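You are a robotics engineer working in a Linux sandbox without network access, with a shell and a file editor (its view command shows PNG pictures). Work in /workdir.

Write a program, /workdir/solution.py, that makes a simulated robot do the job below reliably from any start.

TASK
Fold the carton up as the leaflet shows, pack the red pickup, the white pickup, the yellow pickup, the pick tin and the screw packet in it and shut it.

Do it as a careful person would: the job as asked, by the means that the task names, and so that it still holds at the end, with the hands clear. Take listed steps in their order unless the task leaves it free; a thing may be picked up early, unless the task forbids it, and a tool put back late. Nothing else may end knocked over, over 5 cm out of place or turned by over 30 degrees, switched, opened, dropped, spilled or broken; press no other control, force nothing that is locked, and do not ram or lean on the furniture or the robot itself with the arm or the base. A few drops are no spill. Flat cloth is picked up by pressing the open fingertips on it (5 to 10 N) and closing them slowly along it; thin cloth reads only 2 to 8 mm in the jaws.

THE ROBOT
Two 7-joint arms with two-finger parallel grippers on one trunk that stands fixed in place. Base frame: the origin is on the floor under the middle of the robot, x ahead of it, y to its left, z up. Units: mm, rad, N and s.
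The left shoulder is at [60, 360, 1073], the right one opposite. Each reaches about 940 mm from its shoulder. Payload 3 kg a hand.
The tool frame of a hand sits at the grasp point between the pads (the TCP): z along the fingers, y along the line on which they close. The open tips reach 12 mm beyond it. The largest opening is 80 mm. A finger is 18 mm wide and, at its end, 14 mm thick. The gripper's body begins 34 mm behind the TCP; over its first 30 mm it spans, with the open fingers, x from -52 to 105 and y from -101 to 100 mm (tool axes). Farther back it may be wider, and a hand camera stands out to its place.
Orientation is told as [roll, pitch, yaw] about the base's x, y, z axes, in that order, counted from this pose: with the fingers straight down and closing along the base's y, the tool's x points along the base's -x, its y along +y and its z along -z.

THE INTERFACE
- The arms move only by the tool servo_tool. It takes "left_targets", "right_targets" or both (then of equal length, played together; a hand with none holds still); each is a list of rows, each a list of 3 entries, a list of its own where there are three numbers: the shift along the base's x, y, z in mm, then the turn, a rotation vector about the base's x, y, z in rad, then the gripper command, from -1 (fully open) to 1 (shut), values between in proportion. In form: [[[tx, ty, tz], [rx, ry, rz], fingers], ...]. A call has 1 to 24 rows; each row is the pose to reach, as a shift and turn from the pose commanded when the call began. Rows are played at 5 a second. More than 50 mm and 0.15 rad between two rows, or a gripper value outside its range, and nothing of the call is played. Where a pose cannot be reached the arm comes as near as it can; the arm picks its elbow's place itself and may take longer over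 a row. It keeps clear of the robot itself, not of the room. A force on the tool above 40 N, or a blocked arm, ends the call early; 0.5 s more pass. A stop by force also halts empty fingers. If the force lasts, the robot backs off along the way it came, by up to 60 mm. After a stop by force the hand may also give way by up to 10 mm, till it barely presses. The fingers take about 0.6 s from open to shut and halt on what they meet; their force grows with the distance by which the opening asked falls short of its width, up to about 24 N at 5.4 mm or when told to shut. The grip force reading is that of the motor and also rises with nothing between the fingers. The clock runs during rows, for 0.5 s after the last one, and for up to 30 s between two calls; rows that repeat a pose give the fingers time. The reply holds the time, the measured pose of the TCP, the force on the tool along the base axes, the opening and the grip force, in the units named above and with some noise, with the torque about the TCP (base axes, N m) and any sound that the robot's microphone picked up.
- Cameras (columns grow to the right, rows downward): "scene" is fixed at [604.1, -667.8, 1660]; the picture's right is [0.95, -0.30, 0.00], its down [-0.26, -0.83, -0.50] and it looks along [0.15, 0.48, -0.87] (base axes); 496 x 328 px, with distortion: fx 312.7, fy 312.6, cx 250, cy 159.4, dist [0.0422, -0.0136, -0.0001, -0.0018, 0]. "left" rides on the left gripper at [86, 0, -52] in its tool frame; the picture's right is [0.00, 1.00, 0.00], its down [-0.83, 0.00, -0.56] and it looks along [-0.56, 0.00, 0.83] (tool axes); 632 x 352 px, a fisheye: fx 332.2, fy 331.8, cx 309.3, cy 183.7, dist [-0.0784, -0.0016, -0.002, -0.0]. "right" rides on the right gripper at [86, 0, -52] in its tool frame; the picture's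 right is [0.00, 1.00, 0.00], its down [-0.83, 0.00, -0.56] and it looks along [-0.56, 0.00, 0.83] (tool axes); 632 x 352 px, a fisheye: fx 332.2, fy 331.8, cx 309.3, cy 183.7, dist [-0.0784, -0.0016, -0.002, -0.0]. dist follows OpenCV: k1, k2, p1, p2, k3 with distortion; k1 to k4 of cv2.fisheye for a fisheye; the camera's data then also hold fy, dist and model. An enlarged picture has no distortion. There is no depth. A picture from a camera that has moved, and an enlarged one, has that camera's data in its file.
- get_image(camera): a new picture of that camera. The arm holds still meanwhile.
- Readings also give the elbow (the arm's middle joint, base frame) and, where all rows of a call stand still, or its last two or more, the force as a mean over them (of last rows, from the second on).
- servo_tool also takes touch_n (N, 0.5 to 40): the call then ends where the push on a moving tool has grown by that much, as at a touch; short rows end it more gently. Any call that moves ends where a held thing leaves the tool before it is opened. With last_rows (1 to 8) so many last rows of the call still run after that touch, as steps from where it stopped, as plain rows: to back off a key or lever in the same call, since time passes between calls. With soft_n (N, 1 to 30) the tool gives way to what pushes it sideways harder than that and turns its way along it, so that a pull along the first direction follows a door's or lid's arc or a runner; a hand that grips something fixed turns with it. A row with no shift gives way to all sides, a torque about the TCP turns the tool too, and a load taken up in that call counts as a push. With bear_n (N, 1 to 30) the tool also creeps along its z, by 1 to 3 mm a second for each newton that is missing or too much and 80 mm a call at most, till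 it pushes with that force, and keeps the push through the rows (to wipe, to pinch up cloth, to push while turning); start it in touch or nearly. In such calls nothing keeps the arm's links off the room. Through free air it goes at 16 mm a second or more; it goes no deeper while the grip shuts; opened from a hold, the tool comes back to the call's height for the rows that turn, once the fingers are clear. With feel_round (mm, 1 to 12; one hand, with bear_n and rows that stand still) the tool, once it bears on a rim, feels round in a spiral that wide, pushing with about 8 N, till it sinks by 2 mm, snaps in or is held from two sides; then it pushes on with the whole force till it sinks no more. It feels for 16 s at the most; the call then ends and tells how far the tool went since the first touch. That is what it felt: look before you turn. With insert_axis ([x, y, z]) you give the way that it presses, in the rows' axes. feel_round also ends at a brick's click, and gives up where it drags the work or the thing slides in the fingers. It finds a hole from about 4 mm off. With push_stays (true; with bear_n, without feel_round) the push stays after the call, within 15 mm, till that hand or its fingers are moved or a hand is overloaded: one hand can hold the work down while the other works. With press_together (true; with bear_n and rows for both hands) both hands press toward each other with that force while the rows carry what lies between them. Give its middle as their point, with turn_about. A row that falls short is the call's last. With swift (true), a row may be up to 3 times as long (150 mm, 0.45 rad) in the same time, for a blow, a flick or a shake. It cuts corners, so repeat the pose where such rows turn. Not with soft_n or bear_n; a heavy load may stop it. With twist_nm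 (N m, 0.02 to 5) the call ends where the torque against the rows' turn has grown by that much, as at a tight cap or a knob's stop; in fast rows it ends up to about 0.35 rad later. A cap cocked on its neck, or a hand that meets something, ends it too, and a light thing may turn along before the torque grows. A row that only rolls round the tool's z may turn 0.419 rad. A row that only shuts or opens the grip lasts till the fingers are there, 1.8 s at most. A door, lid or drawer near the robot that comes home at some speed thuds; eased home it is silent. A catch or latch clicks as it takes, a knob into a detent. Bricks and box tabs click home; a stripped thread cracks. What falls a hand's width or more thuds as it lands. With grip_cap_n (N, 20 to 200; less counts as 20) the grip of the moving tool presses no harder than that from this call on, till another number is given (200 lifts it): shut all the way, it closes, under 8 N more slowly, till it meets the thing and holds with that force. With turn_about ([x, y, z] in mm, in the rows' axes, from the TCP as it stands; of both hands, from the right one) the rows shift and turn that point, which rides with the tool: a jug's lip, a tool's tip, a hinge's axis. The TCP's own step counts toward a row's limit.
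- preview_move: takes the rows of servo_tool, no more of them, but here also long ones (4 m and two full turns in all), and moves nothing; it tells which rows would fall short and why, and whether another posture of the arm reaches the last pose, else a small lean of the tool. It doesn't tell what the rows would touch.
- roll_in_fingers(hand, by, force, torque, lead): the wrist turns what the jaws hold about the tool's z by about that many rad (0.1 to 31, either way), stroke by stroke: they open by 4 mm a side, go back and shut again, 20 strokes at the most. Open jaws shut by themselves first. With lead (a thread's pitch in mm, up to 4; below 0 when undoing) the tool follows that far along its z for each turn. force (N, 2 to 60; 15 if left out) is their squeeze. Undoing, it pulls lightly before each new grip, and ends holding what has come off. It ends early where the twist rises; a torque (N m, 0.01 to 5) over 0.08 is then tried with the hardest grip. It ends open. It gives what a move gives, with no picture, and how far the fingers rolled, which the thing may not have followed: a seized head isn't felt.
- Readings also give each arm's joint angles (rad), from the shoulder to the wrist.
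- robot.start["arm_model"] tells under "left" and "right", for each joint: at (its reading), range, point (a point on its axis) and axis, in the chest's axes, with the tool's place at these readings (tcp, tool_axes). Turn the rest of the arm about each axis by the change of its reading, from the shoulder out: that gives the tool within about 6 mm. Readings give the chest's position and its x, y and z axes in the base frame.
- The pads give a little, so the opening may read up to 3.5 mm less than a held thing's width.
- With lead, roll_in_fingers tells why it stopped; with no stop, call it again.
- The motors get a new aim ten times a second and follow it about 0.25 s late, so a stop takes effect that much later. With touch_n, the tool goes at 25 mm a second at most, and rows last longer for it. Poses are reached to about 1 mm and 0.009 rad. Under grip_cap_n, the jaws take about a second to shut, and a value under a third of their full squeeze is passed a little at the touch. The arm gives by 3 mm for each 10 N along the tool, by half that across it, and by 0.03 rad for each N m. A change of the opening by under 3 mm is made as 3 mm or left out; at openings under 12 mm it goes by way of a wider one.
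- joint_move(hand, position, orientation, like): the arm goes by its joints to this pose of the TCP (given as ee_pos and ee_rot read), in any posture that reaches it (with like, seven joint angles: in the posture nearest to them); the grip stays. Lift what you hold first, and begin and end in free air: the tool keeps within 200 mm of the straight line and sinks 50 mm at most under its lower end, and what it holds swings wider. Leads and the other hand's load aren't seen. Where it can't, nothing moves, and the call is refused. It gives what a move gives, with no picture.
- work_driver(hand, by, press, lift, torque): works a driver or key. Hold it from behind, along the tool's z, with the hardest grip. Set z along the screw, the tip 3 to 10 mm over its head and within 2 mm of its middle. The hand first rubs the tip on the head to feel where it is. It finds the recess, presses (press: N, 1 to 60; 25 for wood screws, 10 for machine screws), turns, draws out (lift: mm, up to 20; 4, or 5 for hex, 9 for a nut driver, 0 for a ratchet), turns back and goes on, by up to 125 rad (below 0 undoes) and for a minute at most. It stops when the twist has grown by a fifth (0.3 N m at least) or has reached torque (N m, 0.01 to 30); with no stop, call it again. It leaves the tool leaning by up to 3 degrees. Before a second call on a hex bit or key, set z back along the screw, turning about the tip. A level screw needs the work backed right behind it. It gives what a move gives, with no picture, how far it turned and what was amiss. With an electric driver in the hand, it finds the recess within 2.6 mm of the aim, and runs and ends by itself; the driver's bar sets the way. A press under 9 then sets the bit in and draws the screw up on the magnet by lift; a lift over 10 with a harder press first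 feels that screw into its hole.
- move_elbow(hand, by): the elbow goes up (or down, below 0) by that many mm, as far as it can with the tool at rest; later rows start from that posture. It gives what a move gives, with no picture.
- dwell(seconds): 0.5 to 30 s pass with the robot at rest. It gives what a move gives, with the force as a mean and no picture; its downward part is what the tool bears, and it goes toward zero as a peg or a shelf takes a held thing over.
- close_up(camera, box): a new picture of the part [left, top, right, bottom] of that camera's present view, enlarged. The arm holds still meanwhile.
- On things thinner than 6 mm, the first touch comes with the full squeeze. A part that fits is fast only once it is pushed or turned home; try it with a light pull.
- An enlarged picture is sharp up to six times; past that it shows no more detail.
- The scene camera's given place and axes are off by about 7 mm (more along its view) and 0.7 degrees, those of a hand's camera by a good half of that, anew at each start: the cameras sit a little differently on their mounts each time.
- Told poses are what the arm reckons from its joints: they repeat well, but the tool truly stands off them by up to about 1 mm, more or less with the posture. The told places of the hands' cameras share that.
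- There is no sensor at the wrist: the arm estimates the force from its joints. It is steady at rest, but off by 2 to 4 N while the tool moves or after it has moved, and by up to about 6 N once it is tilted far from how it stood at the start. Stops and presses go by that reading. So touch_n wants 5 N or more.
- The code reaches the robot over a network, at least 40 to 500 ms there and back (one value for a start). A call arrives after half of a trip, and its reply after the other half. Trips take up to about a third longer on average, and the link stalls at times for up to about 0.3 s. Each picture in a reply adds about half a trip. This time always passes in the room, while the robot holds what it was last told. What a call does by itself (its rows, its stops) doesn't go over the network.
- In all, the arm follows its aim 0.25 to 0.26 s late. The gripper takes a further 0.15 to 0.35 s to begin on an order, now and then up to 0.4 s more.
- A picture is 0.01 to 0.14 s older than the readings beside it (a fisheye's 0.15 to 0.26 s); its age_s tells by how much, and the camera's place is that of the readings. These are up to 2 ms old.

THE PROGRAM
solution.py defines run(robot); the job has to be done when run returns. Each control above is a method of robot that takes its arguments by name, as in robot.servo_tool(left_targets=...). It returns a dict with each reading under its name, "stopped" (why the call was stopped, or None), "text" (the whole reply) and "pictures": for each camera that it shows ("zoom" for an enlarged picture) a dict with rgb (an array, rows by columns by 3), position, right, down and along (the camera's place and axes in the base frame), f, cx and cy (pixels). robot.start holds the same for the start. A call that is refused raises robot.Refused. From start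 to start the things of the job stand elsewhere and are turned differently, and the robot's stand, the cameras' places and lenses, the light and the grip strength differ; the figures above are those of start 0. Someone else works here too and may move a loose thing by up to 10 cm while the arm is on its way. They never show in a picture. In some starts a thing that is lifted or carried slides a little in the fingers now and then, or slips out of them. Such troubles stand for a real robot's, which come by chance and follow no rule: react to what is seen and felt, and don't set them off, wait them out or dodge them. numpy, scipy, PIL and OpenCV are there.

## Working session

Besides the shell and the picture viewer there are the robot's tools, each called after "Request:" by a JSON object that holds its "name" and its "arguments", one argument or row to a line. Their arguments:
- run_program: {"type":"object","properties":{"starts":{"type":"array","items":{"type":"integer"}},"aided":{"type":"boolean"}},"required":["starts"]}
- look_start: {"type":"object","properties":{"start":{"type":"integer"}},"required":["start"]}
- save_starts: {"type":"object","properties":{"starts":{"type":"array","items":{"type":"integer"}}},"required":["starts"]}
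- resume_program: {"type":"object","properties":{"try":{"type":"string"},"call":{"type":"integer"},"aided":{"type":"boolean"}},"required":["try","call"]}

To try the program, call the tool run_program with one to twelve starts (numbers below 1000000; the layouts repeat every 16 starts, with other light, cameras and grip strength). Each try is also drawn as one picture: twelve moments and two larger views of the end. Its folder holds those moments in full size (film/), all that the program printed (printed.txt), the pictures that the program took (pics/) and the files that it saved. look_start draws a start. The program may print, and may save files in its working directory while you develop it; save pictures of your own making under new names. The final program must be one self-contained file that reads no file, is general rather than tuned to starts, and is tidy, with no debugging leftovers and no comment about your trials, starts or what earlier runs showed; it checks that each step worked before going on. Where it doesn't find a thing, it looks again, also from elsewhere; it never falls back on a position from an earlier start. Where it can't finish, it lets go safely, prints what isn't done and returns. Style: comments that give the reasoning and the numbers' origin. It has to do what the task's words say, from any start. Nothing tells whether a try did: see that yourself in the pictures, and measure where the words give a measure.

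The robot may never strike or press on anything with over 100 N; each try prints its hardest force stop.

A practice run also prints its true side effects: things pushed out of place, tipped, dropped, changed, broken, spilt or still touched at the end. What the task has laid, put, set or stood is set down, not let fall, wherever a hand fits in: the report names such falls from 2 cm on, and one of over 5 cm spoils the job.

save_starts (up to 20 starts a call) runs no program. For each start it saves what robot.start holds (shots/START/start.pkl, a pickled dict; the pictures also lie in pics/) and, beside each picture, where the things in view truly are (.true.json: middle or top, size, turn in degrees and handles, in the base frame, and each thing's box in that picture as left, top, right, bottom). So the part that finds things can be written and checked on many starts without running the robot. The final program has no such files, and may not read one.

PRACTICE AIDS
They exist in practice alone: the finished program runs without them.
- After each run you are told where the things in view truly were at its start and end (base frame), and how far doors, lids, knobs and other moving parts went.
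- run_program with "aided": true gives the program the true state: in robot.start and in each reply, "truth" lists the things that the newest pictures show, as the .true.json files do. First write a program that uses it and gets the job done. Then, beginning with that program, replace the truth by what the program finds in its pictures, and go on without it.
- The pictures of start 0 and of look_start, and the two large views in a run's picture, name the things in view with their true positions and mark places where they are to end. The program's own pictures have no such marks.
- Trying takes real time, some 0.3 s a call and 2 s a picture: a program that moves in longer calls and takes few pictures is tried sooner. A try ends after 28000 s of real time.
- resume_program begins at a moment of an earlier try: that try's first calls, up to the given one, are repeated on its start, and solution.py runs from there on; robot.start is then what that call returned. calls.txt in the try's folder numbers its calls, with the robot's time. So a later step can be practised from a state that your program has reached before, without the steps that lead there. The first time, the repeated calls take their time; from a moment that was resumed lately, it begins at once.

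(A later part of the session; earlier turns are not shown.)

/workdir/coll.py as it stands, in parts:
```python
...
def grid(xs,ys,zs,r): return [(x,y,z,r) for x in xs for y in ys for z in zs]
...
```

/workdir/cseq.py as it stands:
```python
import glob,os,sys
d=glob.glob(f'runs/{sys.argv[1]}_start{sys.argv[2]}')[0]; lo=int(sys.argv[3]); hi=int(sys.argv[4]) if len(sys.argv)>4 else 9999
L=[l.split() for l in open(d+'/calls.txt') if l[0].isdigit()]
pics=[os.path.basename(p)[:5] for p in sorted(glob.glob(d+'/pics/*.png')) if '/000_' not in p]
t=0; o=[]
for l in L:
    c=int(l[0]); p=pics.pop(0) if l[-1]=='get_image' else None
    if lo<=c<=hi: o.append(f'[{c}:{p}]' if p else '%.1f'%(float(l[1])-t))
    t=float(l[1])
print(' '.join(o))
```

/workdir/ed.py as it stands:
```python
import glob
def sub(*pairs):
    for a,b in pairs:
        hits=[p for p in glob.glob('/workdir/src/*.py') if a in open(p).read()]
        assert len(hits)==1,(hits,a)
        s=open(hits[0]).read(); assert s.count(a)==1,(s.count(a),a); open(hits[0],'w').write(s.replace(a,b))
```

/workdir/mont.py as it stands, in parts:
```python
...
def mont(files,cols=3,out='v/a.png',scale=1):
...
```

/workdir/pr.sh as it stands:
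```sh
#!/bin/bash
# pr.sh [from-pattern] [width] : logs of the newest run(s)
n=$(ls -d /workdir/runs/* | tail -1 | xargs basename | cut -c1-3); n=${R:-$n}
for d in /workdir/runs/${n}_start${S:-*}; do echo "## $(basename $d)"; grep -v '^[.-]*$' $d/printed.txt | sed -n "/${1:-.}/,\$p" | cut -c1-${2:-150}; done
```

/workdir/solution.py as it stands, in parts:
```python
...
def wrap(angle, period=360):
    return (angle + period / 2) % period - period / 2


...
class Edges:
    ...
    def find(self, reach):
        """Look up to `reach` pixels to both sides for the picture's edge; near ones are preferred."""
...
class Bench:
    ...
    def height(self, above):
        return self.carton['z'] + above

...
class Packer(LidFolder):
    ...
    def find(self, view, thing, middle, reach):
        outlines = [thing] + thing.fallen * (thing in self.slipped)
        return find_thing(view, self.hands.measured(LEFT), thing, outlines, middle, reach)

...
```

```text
   felt 24.7 e[1 0 0] F[0 1 4] w0 d -2 1 0
   dragged [-75.  28.   0.] e[1 -0 3] F[3 -2 6] w0 d -2 1 0
  see522 r q0.82 624 -131 0.0 err -2.2 -2.3 0.0 BA35/35
  thing526 pick tin 793 91 -90 r781 q0.86 in 165 222 err 1.5 -0.4 0 z757 tilt0
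   felt 8.6 e[0 1 0] F[2 -2 2] w63 d -2 1 0
  see535 r q0.83 624 -130 0.0 err -2.0 -1.3 0.0 BA35/35
   felt 6.7 e[1 0 0] F[0 -0 1] w45 d -2 1 0
  see543 r q0.49 624 -132 -0.1 err -2.2 -2.6 -0.1 BA35/35
  thing547 pick tin 654 -173 -90 r799 q0.82 in 26 -43 err 1.3 1.5 0 z751 tilt0
  see550 r q0.58 624 -134 -0.2 err -2.1 -4.8 -0.2 BA36/35
  thing553 red pickup 583 -98 -90 r695 q0.84 in -45 32 err 1.1 4.3 1 z752 tilt0
  see556 r q0.81 624 -132 -0.0 err -2.3 -2.7 -0.0 BA35/35
  thing562 white pickup 623 -103 -90 r729 q0.90 in -5 27 err 0.6 -1.8 0 z752 tilt0
  see565 r q0.80 624 -132 -0.1 err -2.2 -2.5 -0.1 BA35/35
  thing568 yellow pickup 663 -99 -90 r758 q0.87 in 35 31 err 1.1 2.5 1 z752 tilt0
  see571 r q0.85 624 -132 -0.1 err -2.0 -3.3 -0.1 BA35/35
  thing577 screw packet 588 -166 -90 r745 q0.60 in -40 -36 err 0.9 2.8 2 z751 tilt0
  see580 r q0.81 624 -132 -0.0 err -2.3 -2.5 -0.0 BA35/35
  thing583 pick tin 654 -173 -90 r799 q0.81 in 26 -43 err 1.3 1.5 0 z751 tilt0
  see586 r q0.62 624 -135 -0.2 err -2.3 -5.6 -0.2 BA36/35
== shut call 586 t1312
   steady e[0 -1 5] F[-3 0 11] w80 BA35 LI-0 FL56 Wn98 Wf98 d 2 0 -0
   raised e[-0 -1 0] F[2 -3 4] w76 BA91 LI18 FL56 Wn98 Wf98 d 3 -1 -0
   47 e[-1 -1 0] F[2 -2 3] w76 BA91 LI41 FL56 Wn98 Wf98 d 3 -1 -0
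   22 e[-0 -1 0] F[2 -0 4] w76 BA91 LI65 FL56 Wn98 Wf98 d 3 2 -0
   bent e[-0 1 -1] F[1 2 1] w80 BA91 LI63 FL115 Wn98 Wf98 d 3 2 -0
   in e[1 -1 2] F[4 -1 5] w76 BA90 LI79 FL115 Wn98 Wf98 d 3 2 -0
   left off e[0 -0 1] F[3 1 2] w76 BA87 LI83 FL92 Wn98 Wf98 d 3 2 -0
   home e[1 -0 1] F[2 -1 4] w76 BA88 LI93 FL92 Wn98 Wf98 d 3 2 -0
   off e[-0 -1 0] F[1 -2 2] w76 BA88 LI94 FL86 Wn98 Wf98 d 3 2 -0
== end call 614 t1401
------------------------------------------------------------------------------------------------------------------------------------------------------------------------------------------------------------------------------------------------------------------------------------------------------------

start 113: the program ran to its end; ended at 1304 s after 637 calls; force stops 0; side effects: white pickup was let fall 2 cm into its place; picture: runs/122_start113/film.png
truly, at the start (base frame, mm): carton middle [738.0, -274.0, 741.0], turned 164.0 degrees; red pickup middle [874.0, 105.0, 758.0], turned -84.0 degrees; carton inside top [738.0, -276.0, 743.0], turned 164.0 degrees; white pickup middle [816.0, 95.0, 758.0], turned -93.0 degrees; yellow pickup middle [759.0, 86.0, 758.0], turned -86.0 degrees; pick tin middle [683.0, 130.0, 757.0], turned -78.0 degrees; screw packet middle [686.0, 50.0, 757.0], turned -94.0 degrees; grey t-shirt middle [765.0, 306.0, 781.0], its own corners (two of the hem, then the upper outer ends) [[629.0, 350.0, 742.0], [765.0, 324.0, 741.0], [679.0, 229.0, 743.0], [695.0, 384.0, 741.0]], the middle of its top edge [904.0, 297.0, 749.0], 13% lying open; packing board middle [769.0, 92.0, 744.0], turned -88.0 degrees; carton right side middle [631.0, -244.0, 741.0], turned to 0.0 degrees (shut 90.0, open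 0.0); carton right back ear middle [601.0, -350.0, 741.0], turned to 0.0 degrees (shut 90.0, open 0.0); carton right front ear middle [663.0, -136.0, 741.0], turned to -0.0 degrees (shut 90.0, open 0.0); carton back wall middle [708.0, -381.0, 741.0], turned to -0.0 degrees (shut 90.0, open 0.0); carton front wall middle [769.0, -167.0, 741.0], turned to -0.0 degrees (shut 90.0, open 0.0); carton wall top middle [777.0, -141.0, 741.0], turned to -0.0 degrees (shut 90.0, open 0.0); carton inner wall middle [784.0, -114.0, 741.0], turned to -0.0 degrees (shut 90.0, open 0.0)
truly, at the end (base frame, mm): carton middle [682.0, -129.0, 741.0], turned 180.0 degrees; red pickup middle [639.0, -100.0, 752.0], turned -91.0 degrees; carton inside top [682.0, -131.0, 743.0], turned 180.0 degrees; white pickup middle [682.0, -120.0, 752.0], turned -90.0 degrees; yellow pickup middle [721.0, -102.0, 752.0], turned -90.0 degrees; pick tin middle [710.0, -175.0, 751.0], turned -39.0 degrees; screw packet middle [642.0, -171.0, 751.0], turned -93.0 degrees; grey t-shirt middle [765.0, 306.0, 781.0], its own corners (two of the hem, then the upper outer ends) [[629.0, 350.0, 742.0], [765.0, 324.0, 741.0], [679.0, 229.0, 743.0], [695.0, 384.0, 741.0]], the middle of its top edge [904.0, 297.0, 749.0], 13% lying open; carton wall top middle [682.0, -46.0, 791.0], turned to 88.1 degrees (shut 90.0, open 0.0); carton front wall middle [682.0, -42.0, 766.0], turned to 89.4 degrees (shut 90.0, open 0.0); packing board middle [769.0, 92.0, 744.0], turned -88.0 degrees; carton inner wall middle [682.0, -50.0, 767.0], turned to 91.1 degrees (shut 90.0, open 0.0); carton lid flap middle [682.0, -54.0, 767.0], turned to 86.2 degrees (shut 90.0, open 0.0); carton right side middle [596.0, -129.0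, 766.0], turned to 90.7 degrees (shut 90.0, open 0.0); carton right lid wing middle [603.0, -133.0, 770.0], turned to 97.5 degrees (shut 90.0, open 0.0); carton lid middle [682.0, -136.0, 789.0], turned to 93.5 degrees (shut 90.0, open 0.0)
truly, parts that move: carton right side turns from 90 (shut) to 0 (open) degrees: 0 at the start, 0 to 141.5 on the way, 90.7 at the end; carton right back ear turns from 90 (shut) to 0 (open) degrees: 0 at the start, -7.9 to 164.4 on the way, 89.5 at the end; carton right front ear turns from 90 (shut) to 0 (open) degrees: -0 at the start, -7.7 to 119.7 on the way, 89.6 at the end; carton back wall turns from 90 (shut) to 0 (open) degrees: -0 at the start, -0.2 to 90.7 on the way, 87.5 at the end; carton front wall turns from 90 (shut) to 0 (open) degrees: -0 at the start, -0.5 to 93.5 on the way, 89.4 at the end; carton wall top turns from 90 (shut) to 0 (open) degrees: -0 at the start, -0.5 to 98.6 on the way, 88.1 at the end; carton inner wall turns from 90 (shut) to 0 (open) degrees: -0 at the start, -0 to 107.2 on the way, 91.1 at the end; carton left side turns from 90 (shut) to 0 (open) degrees: 0 at the start, -0.1 to 143.7 on the way, 91 at the end
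2.9 0.2 0 z752 tilt0
  see523 r q0.77 649 -129 0.3 err -1.1 0.5 0.3 BA34/35
  thing526 red pickup 874 105 -81 r853 q0.87 in 220 236 err 0.1 -0.3 3 z758 tilt0
   felt 24.6 e[1 -0 0] F[0 -2 -2] w0 d -4 0 0
   dragged [-70.  22.   0.] e[0 -1 3] F[1 -1 2] w0 d -4 0 0
  see534 r q0.70 649 -129 0.3 err -1.1 0.9 0.3 BA34/35
  thing538 red pickup 804 124 -84 r781 q0.89 in 150 255 err -0.7 -2.4 0 z758 tilt0
   felt 7.3 e[0 -0 0] F[-2 -1 -1] w33 d -4 0 0
  see547 r q0.72 649 -129 0.3 err -1.1 1.3 0.3 BA34/35
   felt 6.7 e[-0 -0 0] F[0 -2 -1] w17 d -4 0 0
  see555 r q0.70 649 -130 0.3 err -1.5 0.2 0.3 BA34/35
  thing559 red pickup 606 -98 -90 r712 q0.87 in -48 32 err -1.4 2.4 1 z752 tilt0
  see562 r q0.71 648 -130 0.3 err -1.5 0.0 0.3 BA34/35
  thing565 screw packet 609 -169 -90 r762 q0.90 in -45 -39 err -1.2 1.9 3 z751 tilt0
  see568 r q0.57 648 -131 0.3 err -1.7 -0.9 0.3 BA34/35
  thing574 yellow pickup 686 -100 -93 r777 q0.61 in 32 30 err -2.9 1.6 -3 z752 tilt0
  see577 r q0.78 649 -130 0.3 err -1.4 0.1 0.3 BA34/35
  thing580 pick tin 678 -175 -90 r818 q0.84 in 25 -45 err 1.3 0.1 0 z751 tilt0
  see583 r q0.68 648 -130 0.4 err -1.7 -0.5 0.4 BA34/35
  thing589 white pickup 647 -121 -90 r758 q0.88 in -7 9 err -2.4 -0.8 0 z752 tilt0
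  see592 r q0.82 649 -130 0.3 err -1.4 0.0 0.3 BA34/35
  thing595 red pickup 606 -98 -90 r712 q0.86 in -48 32 err -1.4 2.4 1 z752 tilt0
  see598 r q0.73 648 -130 0.3 err -1.5 -0.4 0.3 BA34/35
  see601 l q0.70 647 -130 -0.1 err -2.9 -0.4 -0.1 BA26/35
  see609 r q0.79 681 -132 -0.0 err -1.1 -1.2 -0.0 BA34/35
== shut call 609 t1222
   steady e[-0 -1 5] F[-3 0 10] w80 BA35 LI-1 FL57 Wn98 Wf97 d 1 -0 -0
   raised e[-1 0 1] F[1 -1 1] w76 BA91 LI19 FL57 Wn98 Wf97 d 1 -0 -0
   47 e[-0 -1 0] F[1 -3 2] w76 BA91 LI41 FL57 Wn98 Wf97 d 1 -0 -0
   22 e[-0 0 1] F[1 -1 2] w76 BA91 LI65 FL56 Wn98 Wf97 d 1 2 -0
   bent e[0 1 -1] F[2 3 -2] w80 BA91 LI63 FL116 Wn98 Wf97 d 1 2 -0
   in e[-0 -1 2] F[-0 -3 7] w75 BA89 LI80 FL118 Wn98 Wf97 d 1 2 -0
   left off e[-1 1 1] F[0 -2 4] w76 BA87 LI83 FL92 Wn98 Wf97 d 1 2 -0
   home e[-1 0 0] F[2 -1 1] w76 BA88 LI93 FL92 Wn98 Wf97 d 1 2 -0
   off e[-0 0 0] F[0 -0 1] w76 BA88 LI94 FL86 Wn98 Wf97 d 1 2 -0
== end call 637 t1304
------------------------------------------------------------------------------------------------------------------------------------------------------------------------------------------------------------------------------------------------------------------------------------------------------------
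```

```bash
cd /workdir; R=122 ./pr.sh "== pack2" 110 | grep "^##\|DROP\|Trouble\|made out\|STOP\|NOTE\|near\|wound\|Taking" | grep -v "test drop"
```

```text
## 122_start101
  DROP yellow pickup 0.85
## 122_start102
  DROP pick tin 0.44
Trouble with packing the pick tin: it is not in the fingers.
Trouble with packing the pick tin: it is not in the fingers.
Trouble with packing the pick tin: it is not in the fingers.
## 122_start103
  DROP pick tin 0.85
The pick tin went into the tray and is nowhere else, but cannot be made out in there.
  DROP red pickup 0.73
Trouble with packing the pick tin: it is not in the fingers.
Trouble with packing the pick tin: it is not in the fingers.
## 122_start104
  DROP red pickup 0.68
## 122_start108
  DROP white pickup 0.92
  DROP screw packet 0.92
## 122_start113
  DROP yellow pickup 0.82
  DROP white pickup 0.65
## 122_start94
  DROP red pickup 0.82
   STOP stopped in row 8 (left hand): the held thing left the tool; the commanded pose is now the measured one
Trouble with packing the white pickup: it slipped out of the fingers.
  DROP yellow pickup 0.72
Trouble with packing the yellow pickup: it is not in the fingers.
## 122_start95
  DROP red pickup 0.95
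## 122_start96
   STOP stopped in row 1 (left hand): the held thing left the tool; the commanded pose is now the measured one
Trouble with packing the screw packet: it slipped out of the fingers.
   STOP stopped in row 7 (left hand): the held thing left the tool; the commanded pose is now the measured one
  DROP yellow pickup 0.67
## 122_start97
## 122_start98
   STOP stopped in row 10 (left hand): the held thing left the tool; the commanded pose is now the measured on
Trouble with packing the pick tin: it slipped out of the fingers.
   STOP stopped in row 14 (left hand): the held thing left the tool; the commanded pose is now the measured on
Trouble with packing the screw packet: it slipped out of the fingers.
## 122_start99
  DROP white pickup 0.66
Trouble with packing the yellow pickup: it is not in the fingers.
  DROP yellow pickup 0.53
The yellow pickup went into the tray and is nowhere else, but cannot be made out in there.
  DROP screw packet 0.92
```

```bash
cd /workdir && for s in 99 103; do R=122 S=$s ./pr.sh "== pack2" 110 | grep -v "^  see" | uniq | sed -n '/DROP/,/== shut/p' | head -48; done
```

```text
  DROP white pickup 0.66
Trouble with packing the white pickup: test drop.
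  thing395 white pickup 625 -77 -93 r715 q0.79 in -3 53 err -0.5 1.1 -3 z777 tilt43
   felt 15.8 e[0 -0 0] F[0 0 -1] w27 d 2 1 0
   felt 19.7 e[0 1 0] F[0 -0 2] w20 d 2 2 0
  thing419 white pickup 623 -99 -90 r726 q0.90 in -6 31 err -0.4 -0.9 -1 z752 tilt0
  thing425 yellow pickup 734 210 -105 r691 q0.88 in 105 341 err 0.5 -1.3 0 z758 tilt0
   felt 8.4 e[-0 1 0] F[-0 1 2] w34 d 2 2 0
Trouble with packing the yellow pickup: it is not in the fingers.
  thing440 yellow pickup 685 229 -108 r639 q0.88 in 55 360 err -0.0 -0.8 0 z758 tilt0
   felt 8.2 e[-0 1 0] F[-0 0 1] w34 d 2 2 0
  DROP yellow pickup 0.53
Trouble with packing the yellow pickup: test drop.
The yellow pickup went into the tray and is nowhere else, but cannot be made out in there.
  thing517 red pickup 619 229 -102 r574 q0.88 in -11 360 err -0.0 -1.8 1 z758 tilt0
   felt 8.5 e[0 1 0] F[-0 1 1] w34 d 2 2 0
   felt 6.8 e[0 1 0] F[0 0 0] w18 d 2 2 0
  thing536 red pickup 584 -98 -90 r695 q0.89 in -45 32 err -0.4 3.3 1 z752 tilt0
  thing542 screw packet 815 222 -114 r768 q0.76 in 186 353 err 0.5 0.7 -1 z757 tilt0
   felt 8.6 e[1 1 0] F[-0 1 -2] w52 d 2 2 0
  DROP screw packet 0.92
Trouble with packing the screw packet: test drop.
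  thing563 screw packet 589 -162 -90 r743 q0.91 in -39 -32 err -0.8 0.1 1 z759 tilt19
   felt 15.8 e[1 1 0] F[-0 -1 -2] w46 d 1 1 -1
   felt 20.1 e[0 1 0] F[-0 -1 -0] w35 d 1 1 -1
  thing588 screw packet 590 -168 -90 r748 q0.60 in -39 -37 err 0.8 2.3 1 z751 tilt0
  thing594 pick tin 652 -173 -90 r797 q0.87 in 23 -43 err -0.2 1.5 0 z751 tilt0
  thing603 white pickup 622 -98 -90 r725 q0.91 in -7 32 err -0.4 0.6 0 z752 tilt0
  thing651 yellow pickup 648 -63 -87 r725 q0.63 in 20 67 err 1.4 2.6 3 z781 tilt57
   felt 19.3 e[0 -0 0] F[-1 -1 -0] w27 d 1 1 -1
   felt 23.7 e[1 0 0] F[-0 -1 -0] w20 d 1 1 -1
  thing674 yellow pickup 664 -109 -90 r764 q0.60 in 35 22 err 0.6 2.5 0 z752 tilt0
  thing680 red pickup 584 -98 -90 r695 q0.88 in -45 32 err 0.6 3.3 1 z752 tilt0
  thing689 screw packet 590 -168 -90 r748 q0.60 in -39 -37 err 0.8 2.3 1 z751 tilt0
== shut call 692 t1526
  DROP pick tin 0.85
Trouble with packing the pick tin: test drop.
The pick tin went into the tray and is nowhere else, but cannot be made out in there.
  thing492 red pickup 820 140 -87 r791 q0.89 in 192 270 err 0.2 0.3 0 z758 tilt0
   felt 8.8 e[1 1 0] F[-0 -1 -0] w33 d -5 1 -0
  DROP red pickup 0.73
Trouble with packing the red pickup: test drop.
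  thing513 red pickup 596 -83 -93 r696 q0.85 in -32 47 err -0.7 4.1 -3 z774 tilt36
   felt 19.9 e[0 -0 0] F[0 -0 -1] w0 d -5 1 -0
   dragged [-13.  -8.  -0.] e[1 1 3] F[2 0 6] w0 d -5 1 -0
  thing530 red pickup 585 -99 -90 r698 q0.90 in -43 31 err -0.7 0.1 0 z752 tilt0
   felt 3.2 e[0 1 0] F[-1 1 0] w28 d -5 1 -0
   felt 7.6 e[1 0 0] F[-1 1 1] w18 d -5 1 -0
  thing555 red pickup 584 -103 -90 r699 q0.90 in -45 27 err 0.0 -0.9 0 z752 tilt0
  thing561 screw packet 584 -172 -90 r747 q0.86 in -44 -42 err -0.9 2.1 5 z751 tilt0
  thing567 yellow pickup 664 -97 -90 r757 q0.86 in 35 32 err -0.5 3.7 0 z752 tilt0
  thing573 white pickup 625 -97 -90 r727 q0.82 in -3 32 err 0.0 0.6 0 z752 tilt0
  thing589 pick tin 642 -186 -90 r798 q0.60 in 14 -56 err 0.4 3.2 0 z751 tilt180
   felt 19.1 e[1 -0 0] F[-1 0 -0] w0 d -5 1 -0
   dragged [-13.  12.   0.] e[1 -0 3] F[1 -2 5] w0 d -5 1 -0
  thing619 pick tin 631 -173 -90 r781 q0.60 in 2 -44 err 0.6 3.6 0 z751 tilt180
   felt 18.7 e[1 0 0] F[-1 1 1] w0 d -5 1 -0
   dragged [13.  7.  0.] e[0 -0 3] F[-2 -0 5] w0 d -5 1 -0
  thing637 pick tin 644 -167 -90 r787 q0.60 in 15 -38 err -0.4 2.6 0 z751 tilt180
   felt 19.6 e[0 -0 0] F[-2 1 0] w57 d -5 1 -0
Trouble with packing the pick tin: it is not in the fingers.
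  thing655 pick tin 644 -167 -90 r787 q0.60 in 15 -38 err -0.4 2.6 0 z751 tilt180
   felt 19.7 e[1 0 0] F[0 -1 1] w57 d -5 1 -0
Trouble with packing the pick tin: it is not in the fingers.
  thing673 pick tin 644 -167 -90 r787 q0.60 in 15 -38 err -0.4 2.6 0 z751 tilt180
  thing682 red pickup 585 -102 -90 r699 q0.91 in -44 27 err 0.5 -0.4 0 z752 tilt0
== shut call 685 t1405
```

```bash
cd /workdir && R=122 S=103 ./pr.sh "DROP pick tin" 110 | head -6; python3 cseq.py 122 103 445 492 | tr ' ' '\n' | grep '\[' | tr '\n' ' '
```

```text
## 122_start103
  DROP pick tin 0.85
Trouble with packing the pick tin: test drop.
  see445 r q0.80 621 -133 0.8 err -2.8 -4.2 0.8 BA34/34
The pick tin went into the tray and is nowhere else, but cannot be made out in there.
  see489 r q0.78 621 -133 0.8 err -2.9 -4.2 0.8 BA34/34
[445:499_r] [449:503_l] [452:506_l] [455:510_l] [458:513_l] [462:517_l] [466:521_l] [469:524_l] [472:527_l] [476:531_l] [480:535_l] [483:539_l] [486:542_l] [489:545_r] [492:548_l] 
```

```bash
cd /workdir && python3 -c "
from mont import mont
mont(['runs/122_start103/pics/%d_left.png'%n for n in (503,506,513,517)],cols=2,scale=1.1)"
```

```text
(no output)
```

View /workdir/v/a.png

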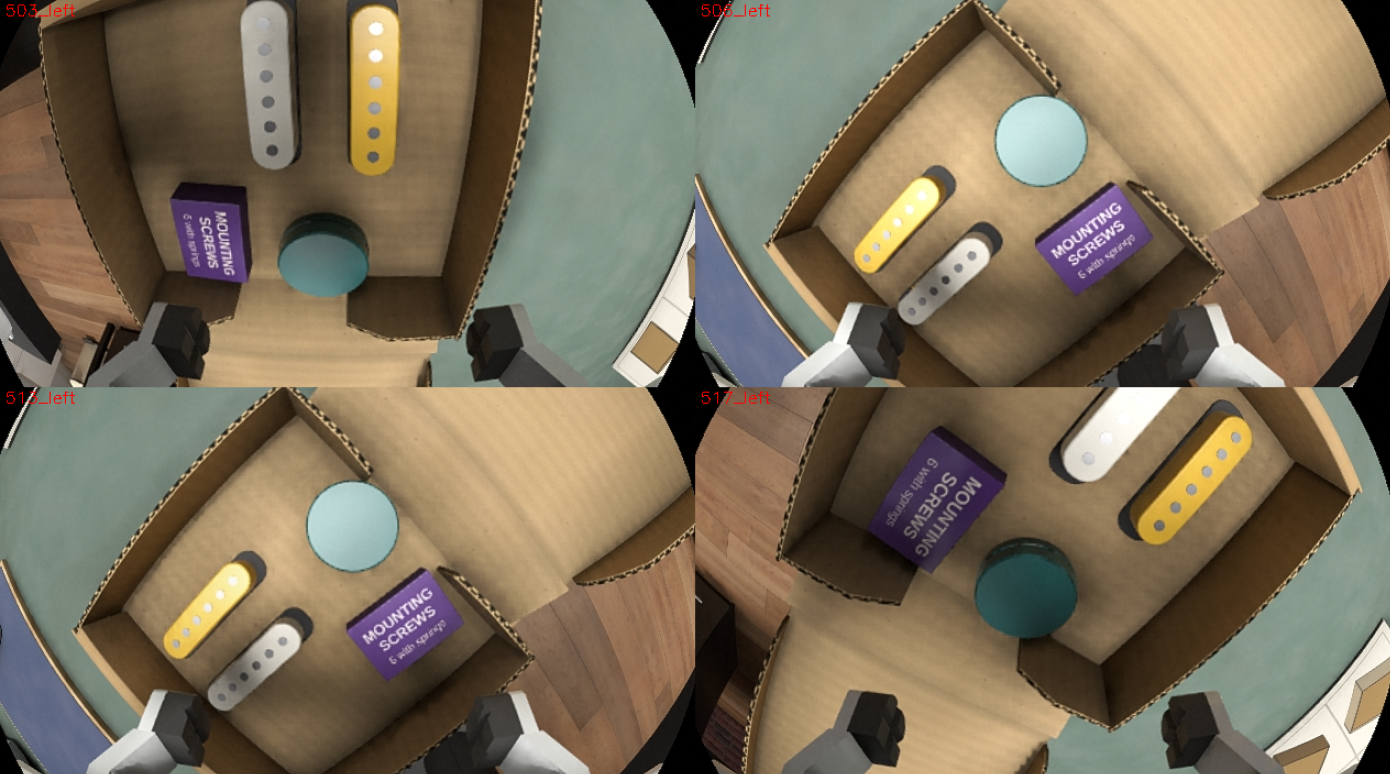

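```bash
cd /workdir && grep -n "seen_at\|found\[" src/h_pack.py src/z_dev.py src/i_shut.py | cut -c1-170
```

```text
src/h_pack.py:105:        self.seen_at = {}       # thing -> its place and turn
src/h_pack.py:117:            self.seen_at.pop(thing, None)
src/h_pack.py:122:                found = thing not in self.seen_at and self.find(view, thing, self.front.place(x, y - 40, 20), 230)
src/h_pack.py:123:                if found and all(np.linalg.norm(found[0] - place) > 30 for place in ruled_out):
src/h_pack.py:124:                    self.seen_at[thing] = found
src/h_pack.py:125:            if all(thing in self.seen_at for thing in things):
src/h_pack.py:134:        place, reach = (found[0], 25) if found else (place, 90)
src/h_pack.py:143:            if thing not in self.seen_at:
src/h_pack.py:145:            if thing not in self.seen_at:
src/h_pack.py:147:            place, yaw = self.seen_at.pop(thing)
src/h_pack.py:150:                self.seen_at[thing] = found
src/h_pack.py:151:                if np.linalg.norm(found[0] - place) < 25 and abs(wrap(found[1] - yaw, 180)) < 30:
src/h_pack.py:165:        place, yaw = self.seen_at[thing]
src/h_pack.py:206:        place, yaw = self.seen_at[thing]
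src/h_pack.py:218:        self.seen_at[thing] = place + shift, yaw
src/h_pack.py:222:        return thing.width + 2 * (5 if self.is_in_tray(self.seen_at[thing][0]) else 8)
src/h_pack.py:226:        place, yaw = self.seen_at[thing]
src/h_pack.py:228:        others = [(other, self.find(view, other, place, 110) or self.seen_at.get(other))
src/h_pack.py:234:            gaps = [other.outside(points - found[0], found[1])[0] for other, found in others if found]
src/h_pack.py:273:                self.seen_at[thing] = vec(*slot[:2], self.height(20)), wrap(self.carton['yaw'], 180) - 90
src/h_pack.py:279:        place, _ = self.seen_at[thing]
src/h_pack.py:304:                self.seen_at[thing] = vec(*self.parted_at()[:2], self.height(20)), -90      # to look there first
src/h_pack.py:313:        place, yaw = self.seen_at[thing]
src/h_pack.py:341:            if thing not in self.seen_at:
src/h_pack.py:343:            place, _ = self.seen_at[thing]
src/z_dev.py:60:            t=s.spy.truth.get(thing.name); p,yaw=s.seen_at[thing]
src/z_dev.py:77:            d={k:v for k,v in s.__dict__.items() if k not in('robot','hands','spy','data','saved','seen','seen_at','slipped','let_in','to_redo')}
```

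```bash
cd /workdir && python3 - <<'EOF'
from ed import sub
sub(
("""at its height. Returns its place and turn, or None.\"\"\"""", """at its height. Returns its place, turn and score, or None.\"\"\""""),
("""(grid[row + len(patch) // 2, column + len(patch) // 2], yaw)
    global LAST; LAST = best  # DEV
""", """(grid[row + len(patch) // 2, column + len(patch) // 2], yaw, score)
"""),
("""                if found and all(np.linalg.norm(found[0] - place) > 30 for place in ruled_out):
                    self.seen_at[thing] = found
""", """                if found and all(np.linalg.norm(found[0] - place) > 30 for place in ruled_out):
                    self.seen_at[thing] = found[:2]
"""),
("""        return self.find(view, thing, place, reach) or found
""", """        from_above = self.find(view, thing, place, reach)
        return from_above if from_above and (not found or from_above[2] > found[2] - 0.1) else found
"""),
("""                self.seen_at[thing] = found
                if np.linalg.norm(found[0] - place) < 25 and abs(wrap(found[1] - yaw, 180)) < 30:
""", """                self.seen_at[thing] = found[:2]
                self.score = found[2]  # DEV
                if np.linalg.norm(found[0] - place) < 25 and (thing.round or abs(wrap(found[1] - yaw, 180)) < 30):
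"""),
("q{LAST:.2f}", "q{s.score:.2f}"),
)
EOF
./fin && cp solution.py final_123.py && rm -rf src_123 && cp -r src src_123 && sed -n '/^class Packer/,/^class Closer/p' solution.py | head -260
```

```text
1911 lines
class Packer(LidFolder):
    """Step 9 of the leaflet. The left hand packs, and the right one keeps its camera on the tray."""

    GRIP_AT = 4.5           # the fingertips stay this far over a thing's foot, so that the palm clears the walls

    def __init__(self, robot):
        super().__init__(robot)
        self.seen_at = {}       # thing -> its place and turn
        self.slipped = set()
        self.let_in = set()     # the things that left the fingers over the tray
        self.to_redo = {}       # a thing that fell -> how many more goes it gets at being set down properly

    def find(self, view, thing, middle, reach):
        outlines = [thing] + thing.fallen * (thing in self.slipped)
        return find_thing(view, self.hands.measured(LEFT), thing, outlines, middle, reach)

    def look_for(self, things, ruled_out=()):
        """Look over the table from above, part by part, till these things are found."""
        for thing in things:
            self.seen_at.pop(thing, None)
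        for x, y in ((190, 170), (190, 20), (100, -110), (190, 320), (300, 170), (80, 120)):
            over = within_reach(self.front.place(x, y, 230), 715)       # it is less this high up, and leaning out
            view = self.view_from(LEFT, over, self.front.axes @ pointing(-90, 0, -15))
            for thing in things:
                found = thing not in self.seen_at and self.find(view, thing, self.front.place(x, y - 40, 20), 230)
                if found and all(np.linalg.norm(found[0] - place) > 30 for place in ruled_out):
                    self.seen_at[thing] = found[:2]
            if all(thing in self.seen_at for thing in things):
                return

    def look_closely(self, thing, place, yaw):
        view = self.view_from(LEFT, within_reach(place, UPRIGHT_REACH) + UP * 80, pointing(yaw), over=90)
        found = self.find(view, thing, place, 90)
        if thing not in self.slipped:
            return found
        # It may lean on something, which misleads that slanting look. From right above, glare may hide it instead.
        place, reach = (found[0], 25) if found else (place, 90)
        axes = reaching_out(place, least_lean=25)
        view = self.view_from(LEFT, within_reach(place, 860) + UP * 180 - axes @ CAMERA, axes, over=90)
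        from_above = self.find(view, thing, place, reach)
        return from_above if from_above and (not found or from_above[2] > found[2] - 0.1) else found

    def sight(self, thing):
        """Find a thing from close by. It may have been moved since it was last seen, or have slipped."""
        ruled_out = []      # where something only looked like it from afar
        for look in range(6):
            if thing not in self.seen_at:
                self.look_for([thing], ruled_out)
            if thing not in self.seen_at:
                break
            place, yaw = self.seen_at.pop(thing)
            found = self.look_closely(thing, place, yaw)
            if found:
                self.seen_at[thing] = found[:2]
                if np.linalg.norm(found[0] - place) < 25 and (thing.round or abs(wrap(found[1] - yaw, 180)) < 30):
                    return True
            elif look:
                ruled_out.append(place)
        return False

    def in_tray(self, place):
        return (place - self.carton.place(0, 0, 0)) @ self.carton.axes

    def is_in_tray(self, place):
        return abs(self.in_tray(place)[:2]).max() < HALF

    def off_limits(self, thing, margin=0):
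        """How far a thing lies outside the room that the wings (|x| over 76) and the flap (y over 73) leave free."""
        place, yaw = self.seen_at[thing]
        extent = abs(turn(UP * (yaw - self.carton['yaw']) * (not thing.round))) @ vec(thing.length, thing.width, 0) / 2
        middle = self.in_tray(place) * (1, 1, 0)
        return middle - np.clip(middle, vec(-76, -88, -99) + extent + margin, vec(76, 73, 99) - extent - margin)

    # -- where the tray stands

    def packing_place(self):
        """If the table stands far off, the tray is left to overhang it a little, so that the slots are in reach."""
        return self.tray_place(inset=np.clip(630 - self.front['x'], 72, 98))

    def tray_stands_at(self, goal):
        """The right camera sees the tray only to about 8 mm from here, so it just checks what the left hand knows."""
        def is_near(other):
            return (np.linalg.norm(self.in_tray(other.place(0, 0, 0))) < 13
                    and abs(wrap(self.carton['yaw'] - other['yaw'])) < 4)

        known = self.carton
        self.observe(RIGHT, (0, -260, 250), (90, 0, 0), {'back': (10, 60)}, over=250)
        if not is_near(known):
            return False
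        self.carton = known
        return is_near(goal)

    def stand_tray_at(self, goal):
        self.achieve('standing the tray in its place', lambda: self.tray_stands_at(goal),
                     lambda _: self.leave_tray_at(goal))

    # -- moving the things

    def feel_down(self, slow_from):
        """Lower the left hand till it touches, gently from that height of its tips on. Returns their height."""
        (x, y, _), tips = self.hands.tcp[LEFT], leading(self.hands.axes[LEFT], -UP)[2]
        legs = [to(vec(x, y, self.height(z) - tips), mm=mm) for z, mm in ((slow_from, 5), (-6, 2))
                if self.height(z) - tips < self.hands.tcp[LEFT][2]]
        self.hands.go(LEFT, *legs, touch_n=7)
        return self.hands.tcp[LEFT][2] + tips - self.height(0)

    def drag(self, thing, shift, aside=0):
        """Slide a thing with the shut fingertips on its top; they have more friction on it than it has below."""
        place, yaw = self.seen_at[thing]
        spot = place + aside
        if self.is_in_tray(place):      # the fingers keep off the walls
            spot = self.carton.place(*np.clip(self.in_tray(spot), -62, 62))
        axes = reaching_out(spot)
        above = vec(*spot[:2], self.height(WALL + 8)) - leading(axes, -UP)
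        self.hands.travel(LEFT, above, axes, 0, self.height(90))
        self.feel_down(BOARD + THING_HEIGHT + 6)
        tcp, shift = self.hands.tcp[LEFT] - UP * 5 * GIVE, shift * (1, 1, 0)
        self.hands.go(LEFT, to(tcp, mm=2), to(tcp + shift, mm=5))
        self.lift_off(LEFT, 70)
        self.seen_at[thing] = place + shift, yaw

    def opening_for(self, thing):
        """The looks are good to 3 mm. Each finger gets 8 mm of leeway, or 5 among the things in the tray."""
        return thing.width + 2 * (5 if self.is_in_tray(self.seen_at[thing][0]) else 8)

    def way_clear(self, thing, may_shift):
        """The shortest shift, and the hand's yaw, that give both fingers room beside a thing that lies near others."""
        place, yaw = self.seen_at[thing]
        view, side = self.view(LEFT), -1 if self.is_in_tray(place) else 1
        others = [(other, self.find(view, other, place, 110) or self.seen_at.get(other))
                  for other in THINGS if other is not thing]
        rim = place + np.array([vec(thing.length * cos(angle), thing.width * sin(angle), 0) / 2
                                for angle in range(0, 360, 30)]) @ turn(UP * yaw).T

        def gap(points):        # the walls take up from 79 to 88 mm off the tray's middle
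            gaps = [other.outside(points - found[0], found[1])[0] for other, found in others if found]
            return np.min(gaps + [side * (abs(self.in_tray(points)[:, :2]).max(1) - 83.5) - 4.5])

        def merit(way):         # 10 mm round a finger's middle are enough; nor should it run into anything
            shift, across = way[0], swing(EY, -EX, way[1])
            fingers = place + shift + np.outer((-1, 1), across) * (self.opening_for(thing) + FINGER) / 2
            return min(gap(fingers), 10) + 2 * min(gap(rim + shift / 2), gap(rim + shift), gap(rim), 0)

        shifts = [swing(EX, EY, angle) * length for length in (15, 30, 45, 60) for angle in range(0, 360, 30)]
        shifts = [np.zeros(3)] + [shift for shift in shifts if may_shift and reach_of(place + shift) < UPRIGHT_REACH]
        yaws = sorted(range(-170, 0, 20), key=lambda yaw: abs(yaw - thing.yaw)) if thing.round else [yaw]
        return max([(shift, yaw) for shift in shifts for yaw in yaws], key=merit)

    def holds(self, thing):
        return THING_HEIGHT - 5 < self.hands.width(LEFT) < thing.width + 5

    def parted_at(self):
        """Where the carried thing has left the fingers, or is about to."""
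        return self.hands.tcp[LEFT] if self.hands.lost_at is None else self.hands.lost_at

    def release(self):
        self.loaded.clear()
        self.hands.go(LEFT, to(opening=self.hands.width(LEFT) + 9, wait=0.8),
                      to(self.hands.tcp[LEFT] + UP * 20, mm=8), to(self.hands.tcp[LEFT] + UP * 70, mm=25))

    def lower_into_tray(self, thing, axes, hang):
        """Carry the thing, which hangs so far under the fingertips, to its slot and down till it rests on something."""
        # It stays just clear of the other things as long as it can, so that it wouldn't fall far.
        # Over the wall it has 24 mm to spare, in case it has slid or tilted in the fingers.
        lifted, high = self.hands.tcp[LEFT] + UP * 26, WALL + CARD + 24 + hang + TIP
        before_wall = to(self.carton.place(0, 150, lifted[2] - self.height(0)), axes, mm=25)
        self.hands.go(LEFT, to(lifted, mm=8), *([before_wall] if self.in_tray(lifted)[1] > 150 else []))
        for share in (1, 0.8, 0.6):     # if it lands on an ear or a wall, try nearer to the middle
            if not self.holds(thing):
                break
            slot = self.carton.place(*vec(*thing.slot) * share, high)
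            self.hands.go(LEFT, to(vec(*self.hands.tcp[LEFT][:2], slot[2]), mm=25), to(slot, axes, mm=25))
            tips = self.feel_down(CARD + hang + 12) if self.holds(thing) else np.inf
            if tips < CARD + THING_HEIGHT + hang + 6:
                self.seen_at[thing] = vec(*slot[:2], self.height(20)), wrap(self.carton['yaw'], 180) - 90
                return
        raise Trouble('it found no room in the tray' if self.holds(thing) else 'it slipped out of the fingers')

    def carry_in(self, thing, yaw):
        # It is taken with the lean that its slot needs, so that it stays level all the way.
        place, _ = self.seen_at[thing]
        upright = pointing(0, *lean_to_reach(self.carton.place(*thing.slot, 0)) @ turn(UP * thing.yaw)[:2, :2])
        axes = turn(UP * yaw) @ upright
        self.hands.travel(LEFT, vec(*place[:2], self.height(WALL + 8 + TIP)), axes, self.opening_for(thing),
                          self.height(90))
        # If it leans on something, its upper end stops the palm early.
        hang = self.GRIP_AT + max(self.feel_down(BOARD + 8) - BOARD, 0)
        taken = self.hands.tcp[LEFT] + UP * self.GRIP_AT
        self.hands.go(LEFT, to(taken, mm=3), to(opening=0, wait=1))
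        if not self.holds(thing):
            raise Trouble('it is not in the fingers')
        self.loaded.add(LEFT)
        self.hands.lost_at = None
        try:
            if not self.tray_stands_at(self.packing_place()):
                raise Trouble('the tray has been moved')
            self.lower_into_tray(thing, self.carton.axes @ turn(UP * thing.yaw) @ upright, hang)
            self.to_redo[thing] = 0
        except Trouble:
            if self.holds(thing):       # it goes back to where it was taken
                self.hands.travel(LEFT, taken + UP * 8, axes, 0, self.height(WALL + 45))
                self.feel_down(BOARD + 8)
            else:
                self.slipped.add(thing)
                self.to_redo[thing] = 4
                self.seen_at[thing] = vec(*self.parted_at()[:2], self.height(20)), -90      # to look there first
            raise
        finally:
            if self.is_in_tray(self.parted_at()):
                self.let_in.add(thing)
            self.release()

    def fetch(self, thing, attempt):
        """One go at a thing: carry it to its slot, or first slide it to where the fingers can take it."""
        place, yaw = self.seen_at[thing]
        self.to_redo[thing] = max(self.to_redo.get(thing, 0) - 1, 0)
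        if self.is_in_tray(place) and self.off_limits(thing).any() and not self.to_redo[thing]:
            return self.drag(thing, self.carton.axes @ -self.off_limits(thing, margin=12))
        if reach_of(place) > UPRIGHT_REACH + 5:
            nearer = within_reach(place, UPRIGHT_REACH - 12) - place
            return self.drag(thing, nearer, unit(nearer) * (thing.width / 2 - 12))      # nearer its edge it might tip
        shift, yaw = self.way_clear(thing, may_shift=attempt % 2) if attempt else (np.zeros(3), yaw)
        if shift.any():
            self.drag(thing, shift)
        else:
            self.carry_in(thing, yaw)

    def pack(self):
        def is_packed(thing):
            self.stand_tray_at(self.packing_place())
            if self.sight(thing):
                return not self.off_limits(thing).any() and not self.to_redo.get(thing)
            if thing not in self.let_in:
                raise Trouble('it was not found')
            print(f'The {thing.name} went into the tray and is nowhere else, but cannot be made out in there.')
            return True

        def pack_one(thing):
            self.achieve(f'packing the {thing.name}', lambda: is_packed(thing), lambda n: self.fetch(thing, n), tries=9)

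        def turn_of(thing):
            """Those nearest to the tray go first, and what has to be drawn nearer waits till its way is clear."""
            if thing not in self.seen_at:
                return np.inf, 0
            place, _ = self.seen_at[thing]
            return max(reach_of(place), UPRIGHT_REACH - 7), np.linalg.norm(self.in_tray(place))

        self.leave_tray_at(self.packing_place())
        self.stand_tray_at(self.packing_place())
        self.look_for(THINGS)
        order = sorted(THINGS, key=turn_of)
        for thing in order:
            with contextlib.suppress(Trouble):      # it gets another turn when the others are out of its way
                pack_one(thing)
        for thing in order:                         # this round also finds what a later one has knocked aside
            pack_one(thing)
        self.stand_tray_at(self.tray_place())


class Closer(Packer):
```

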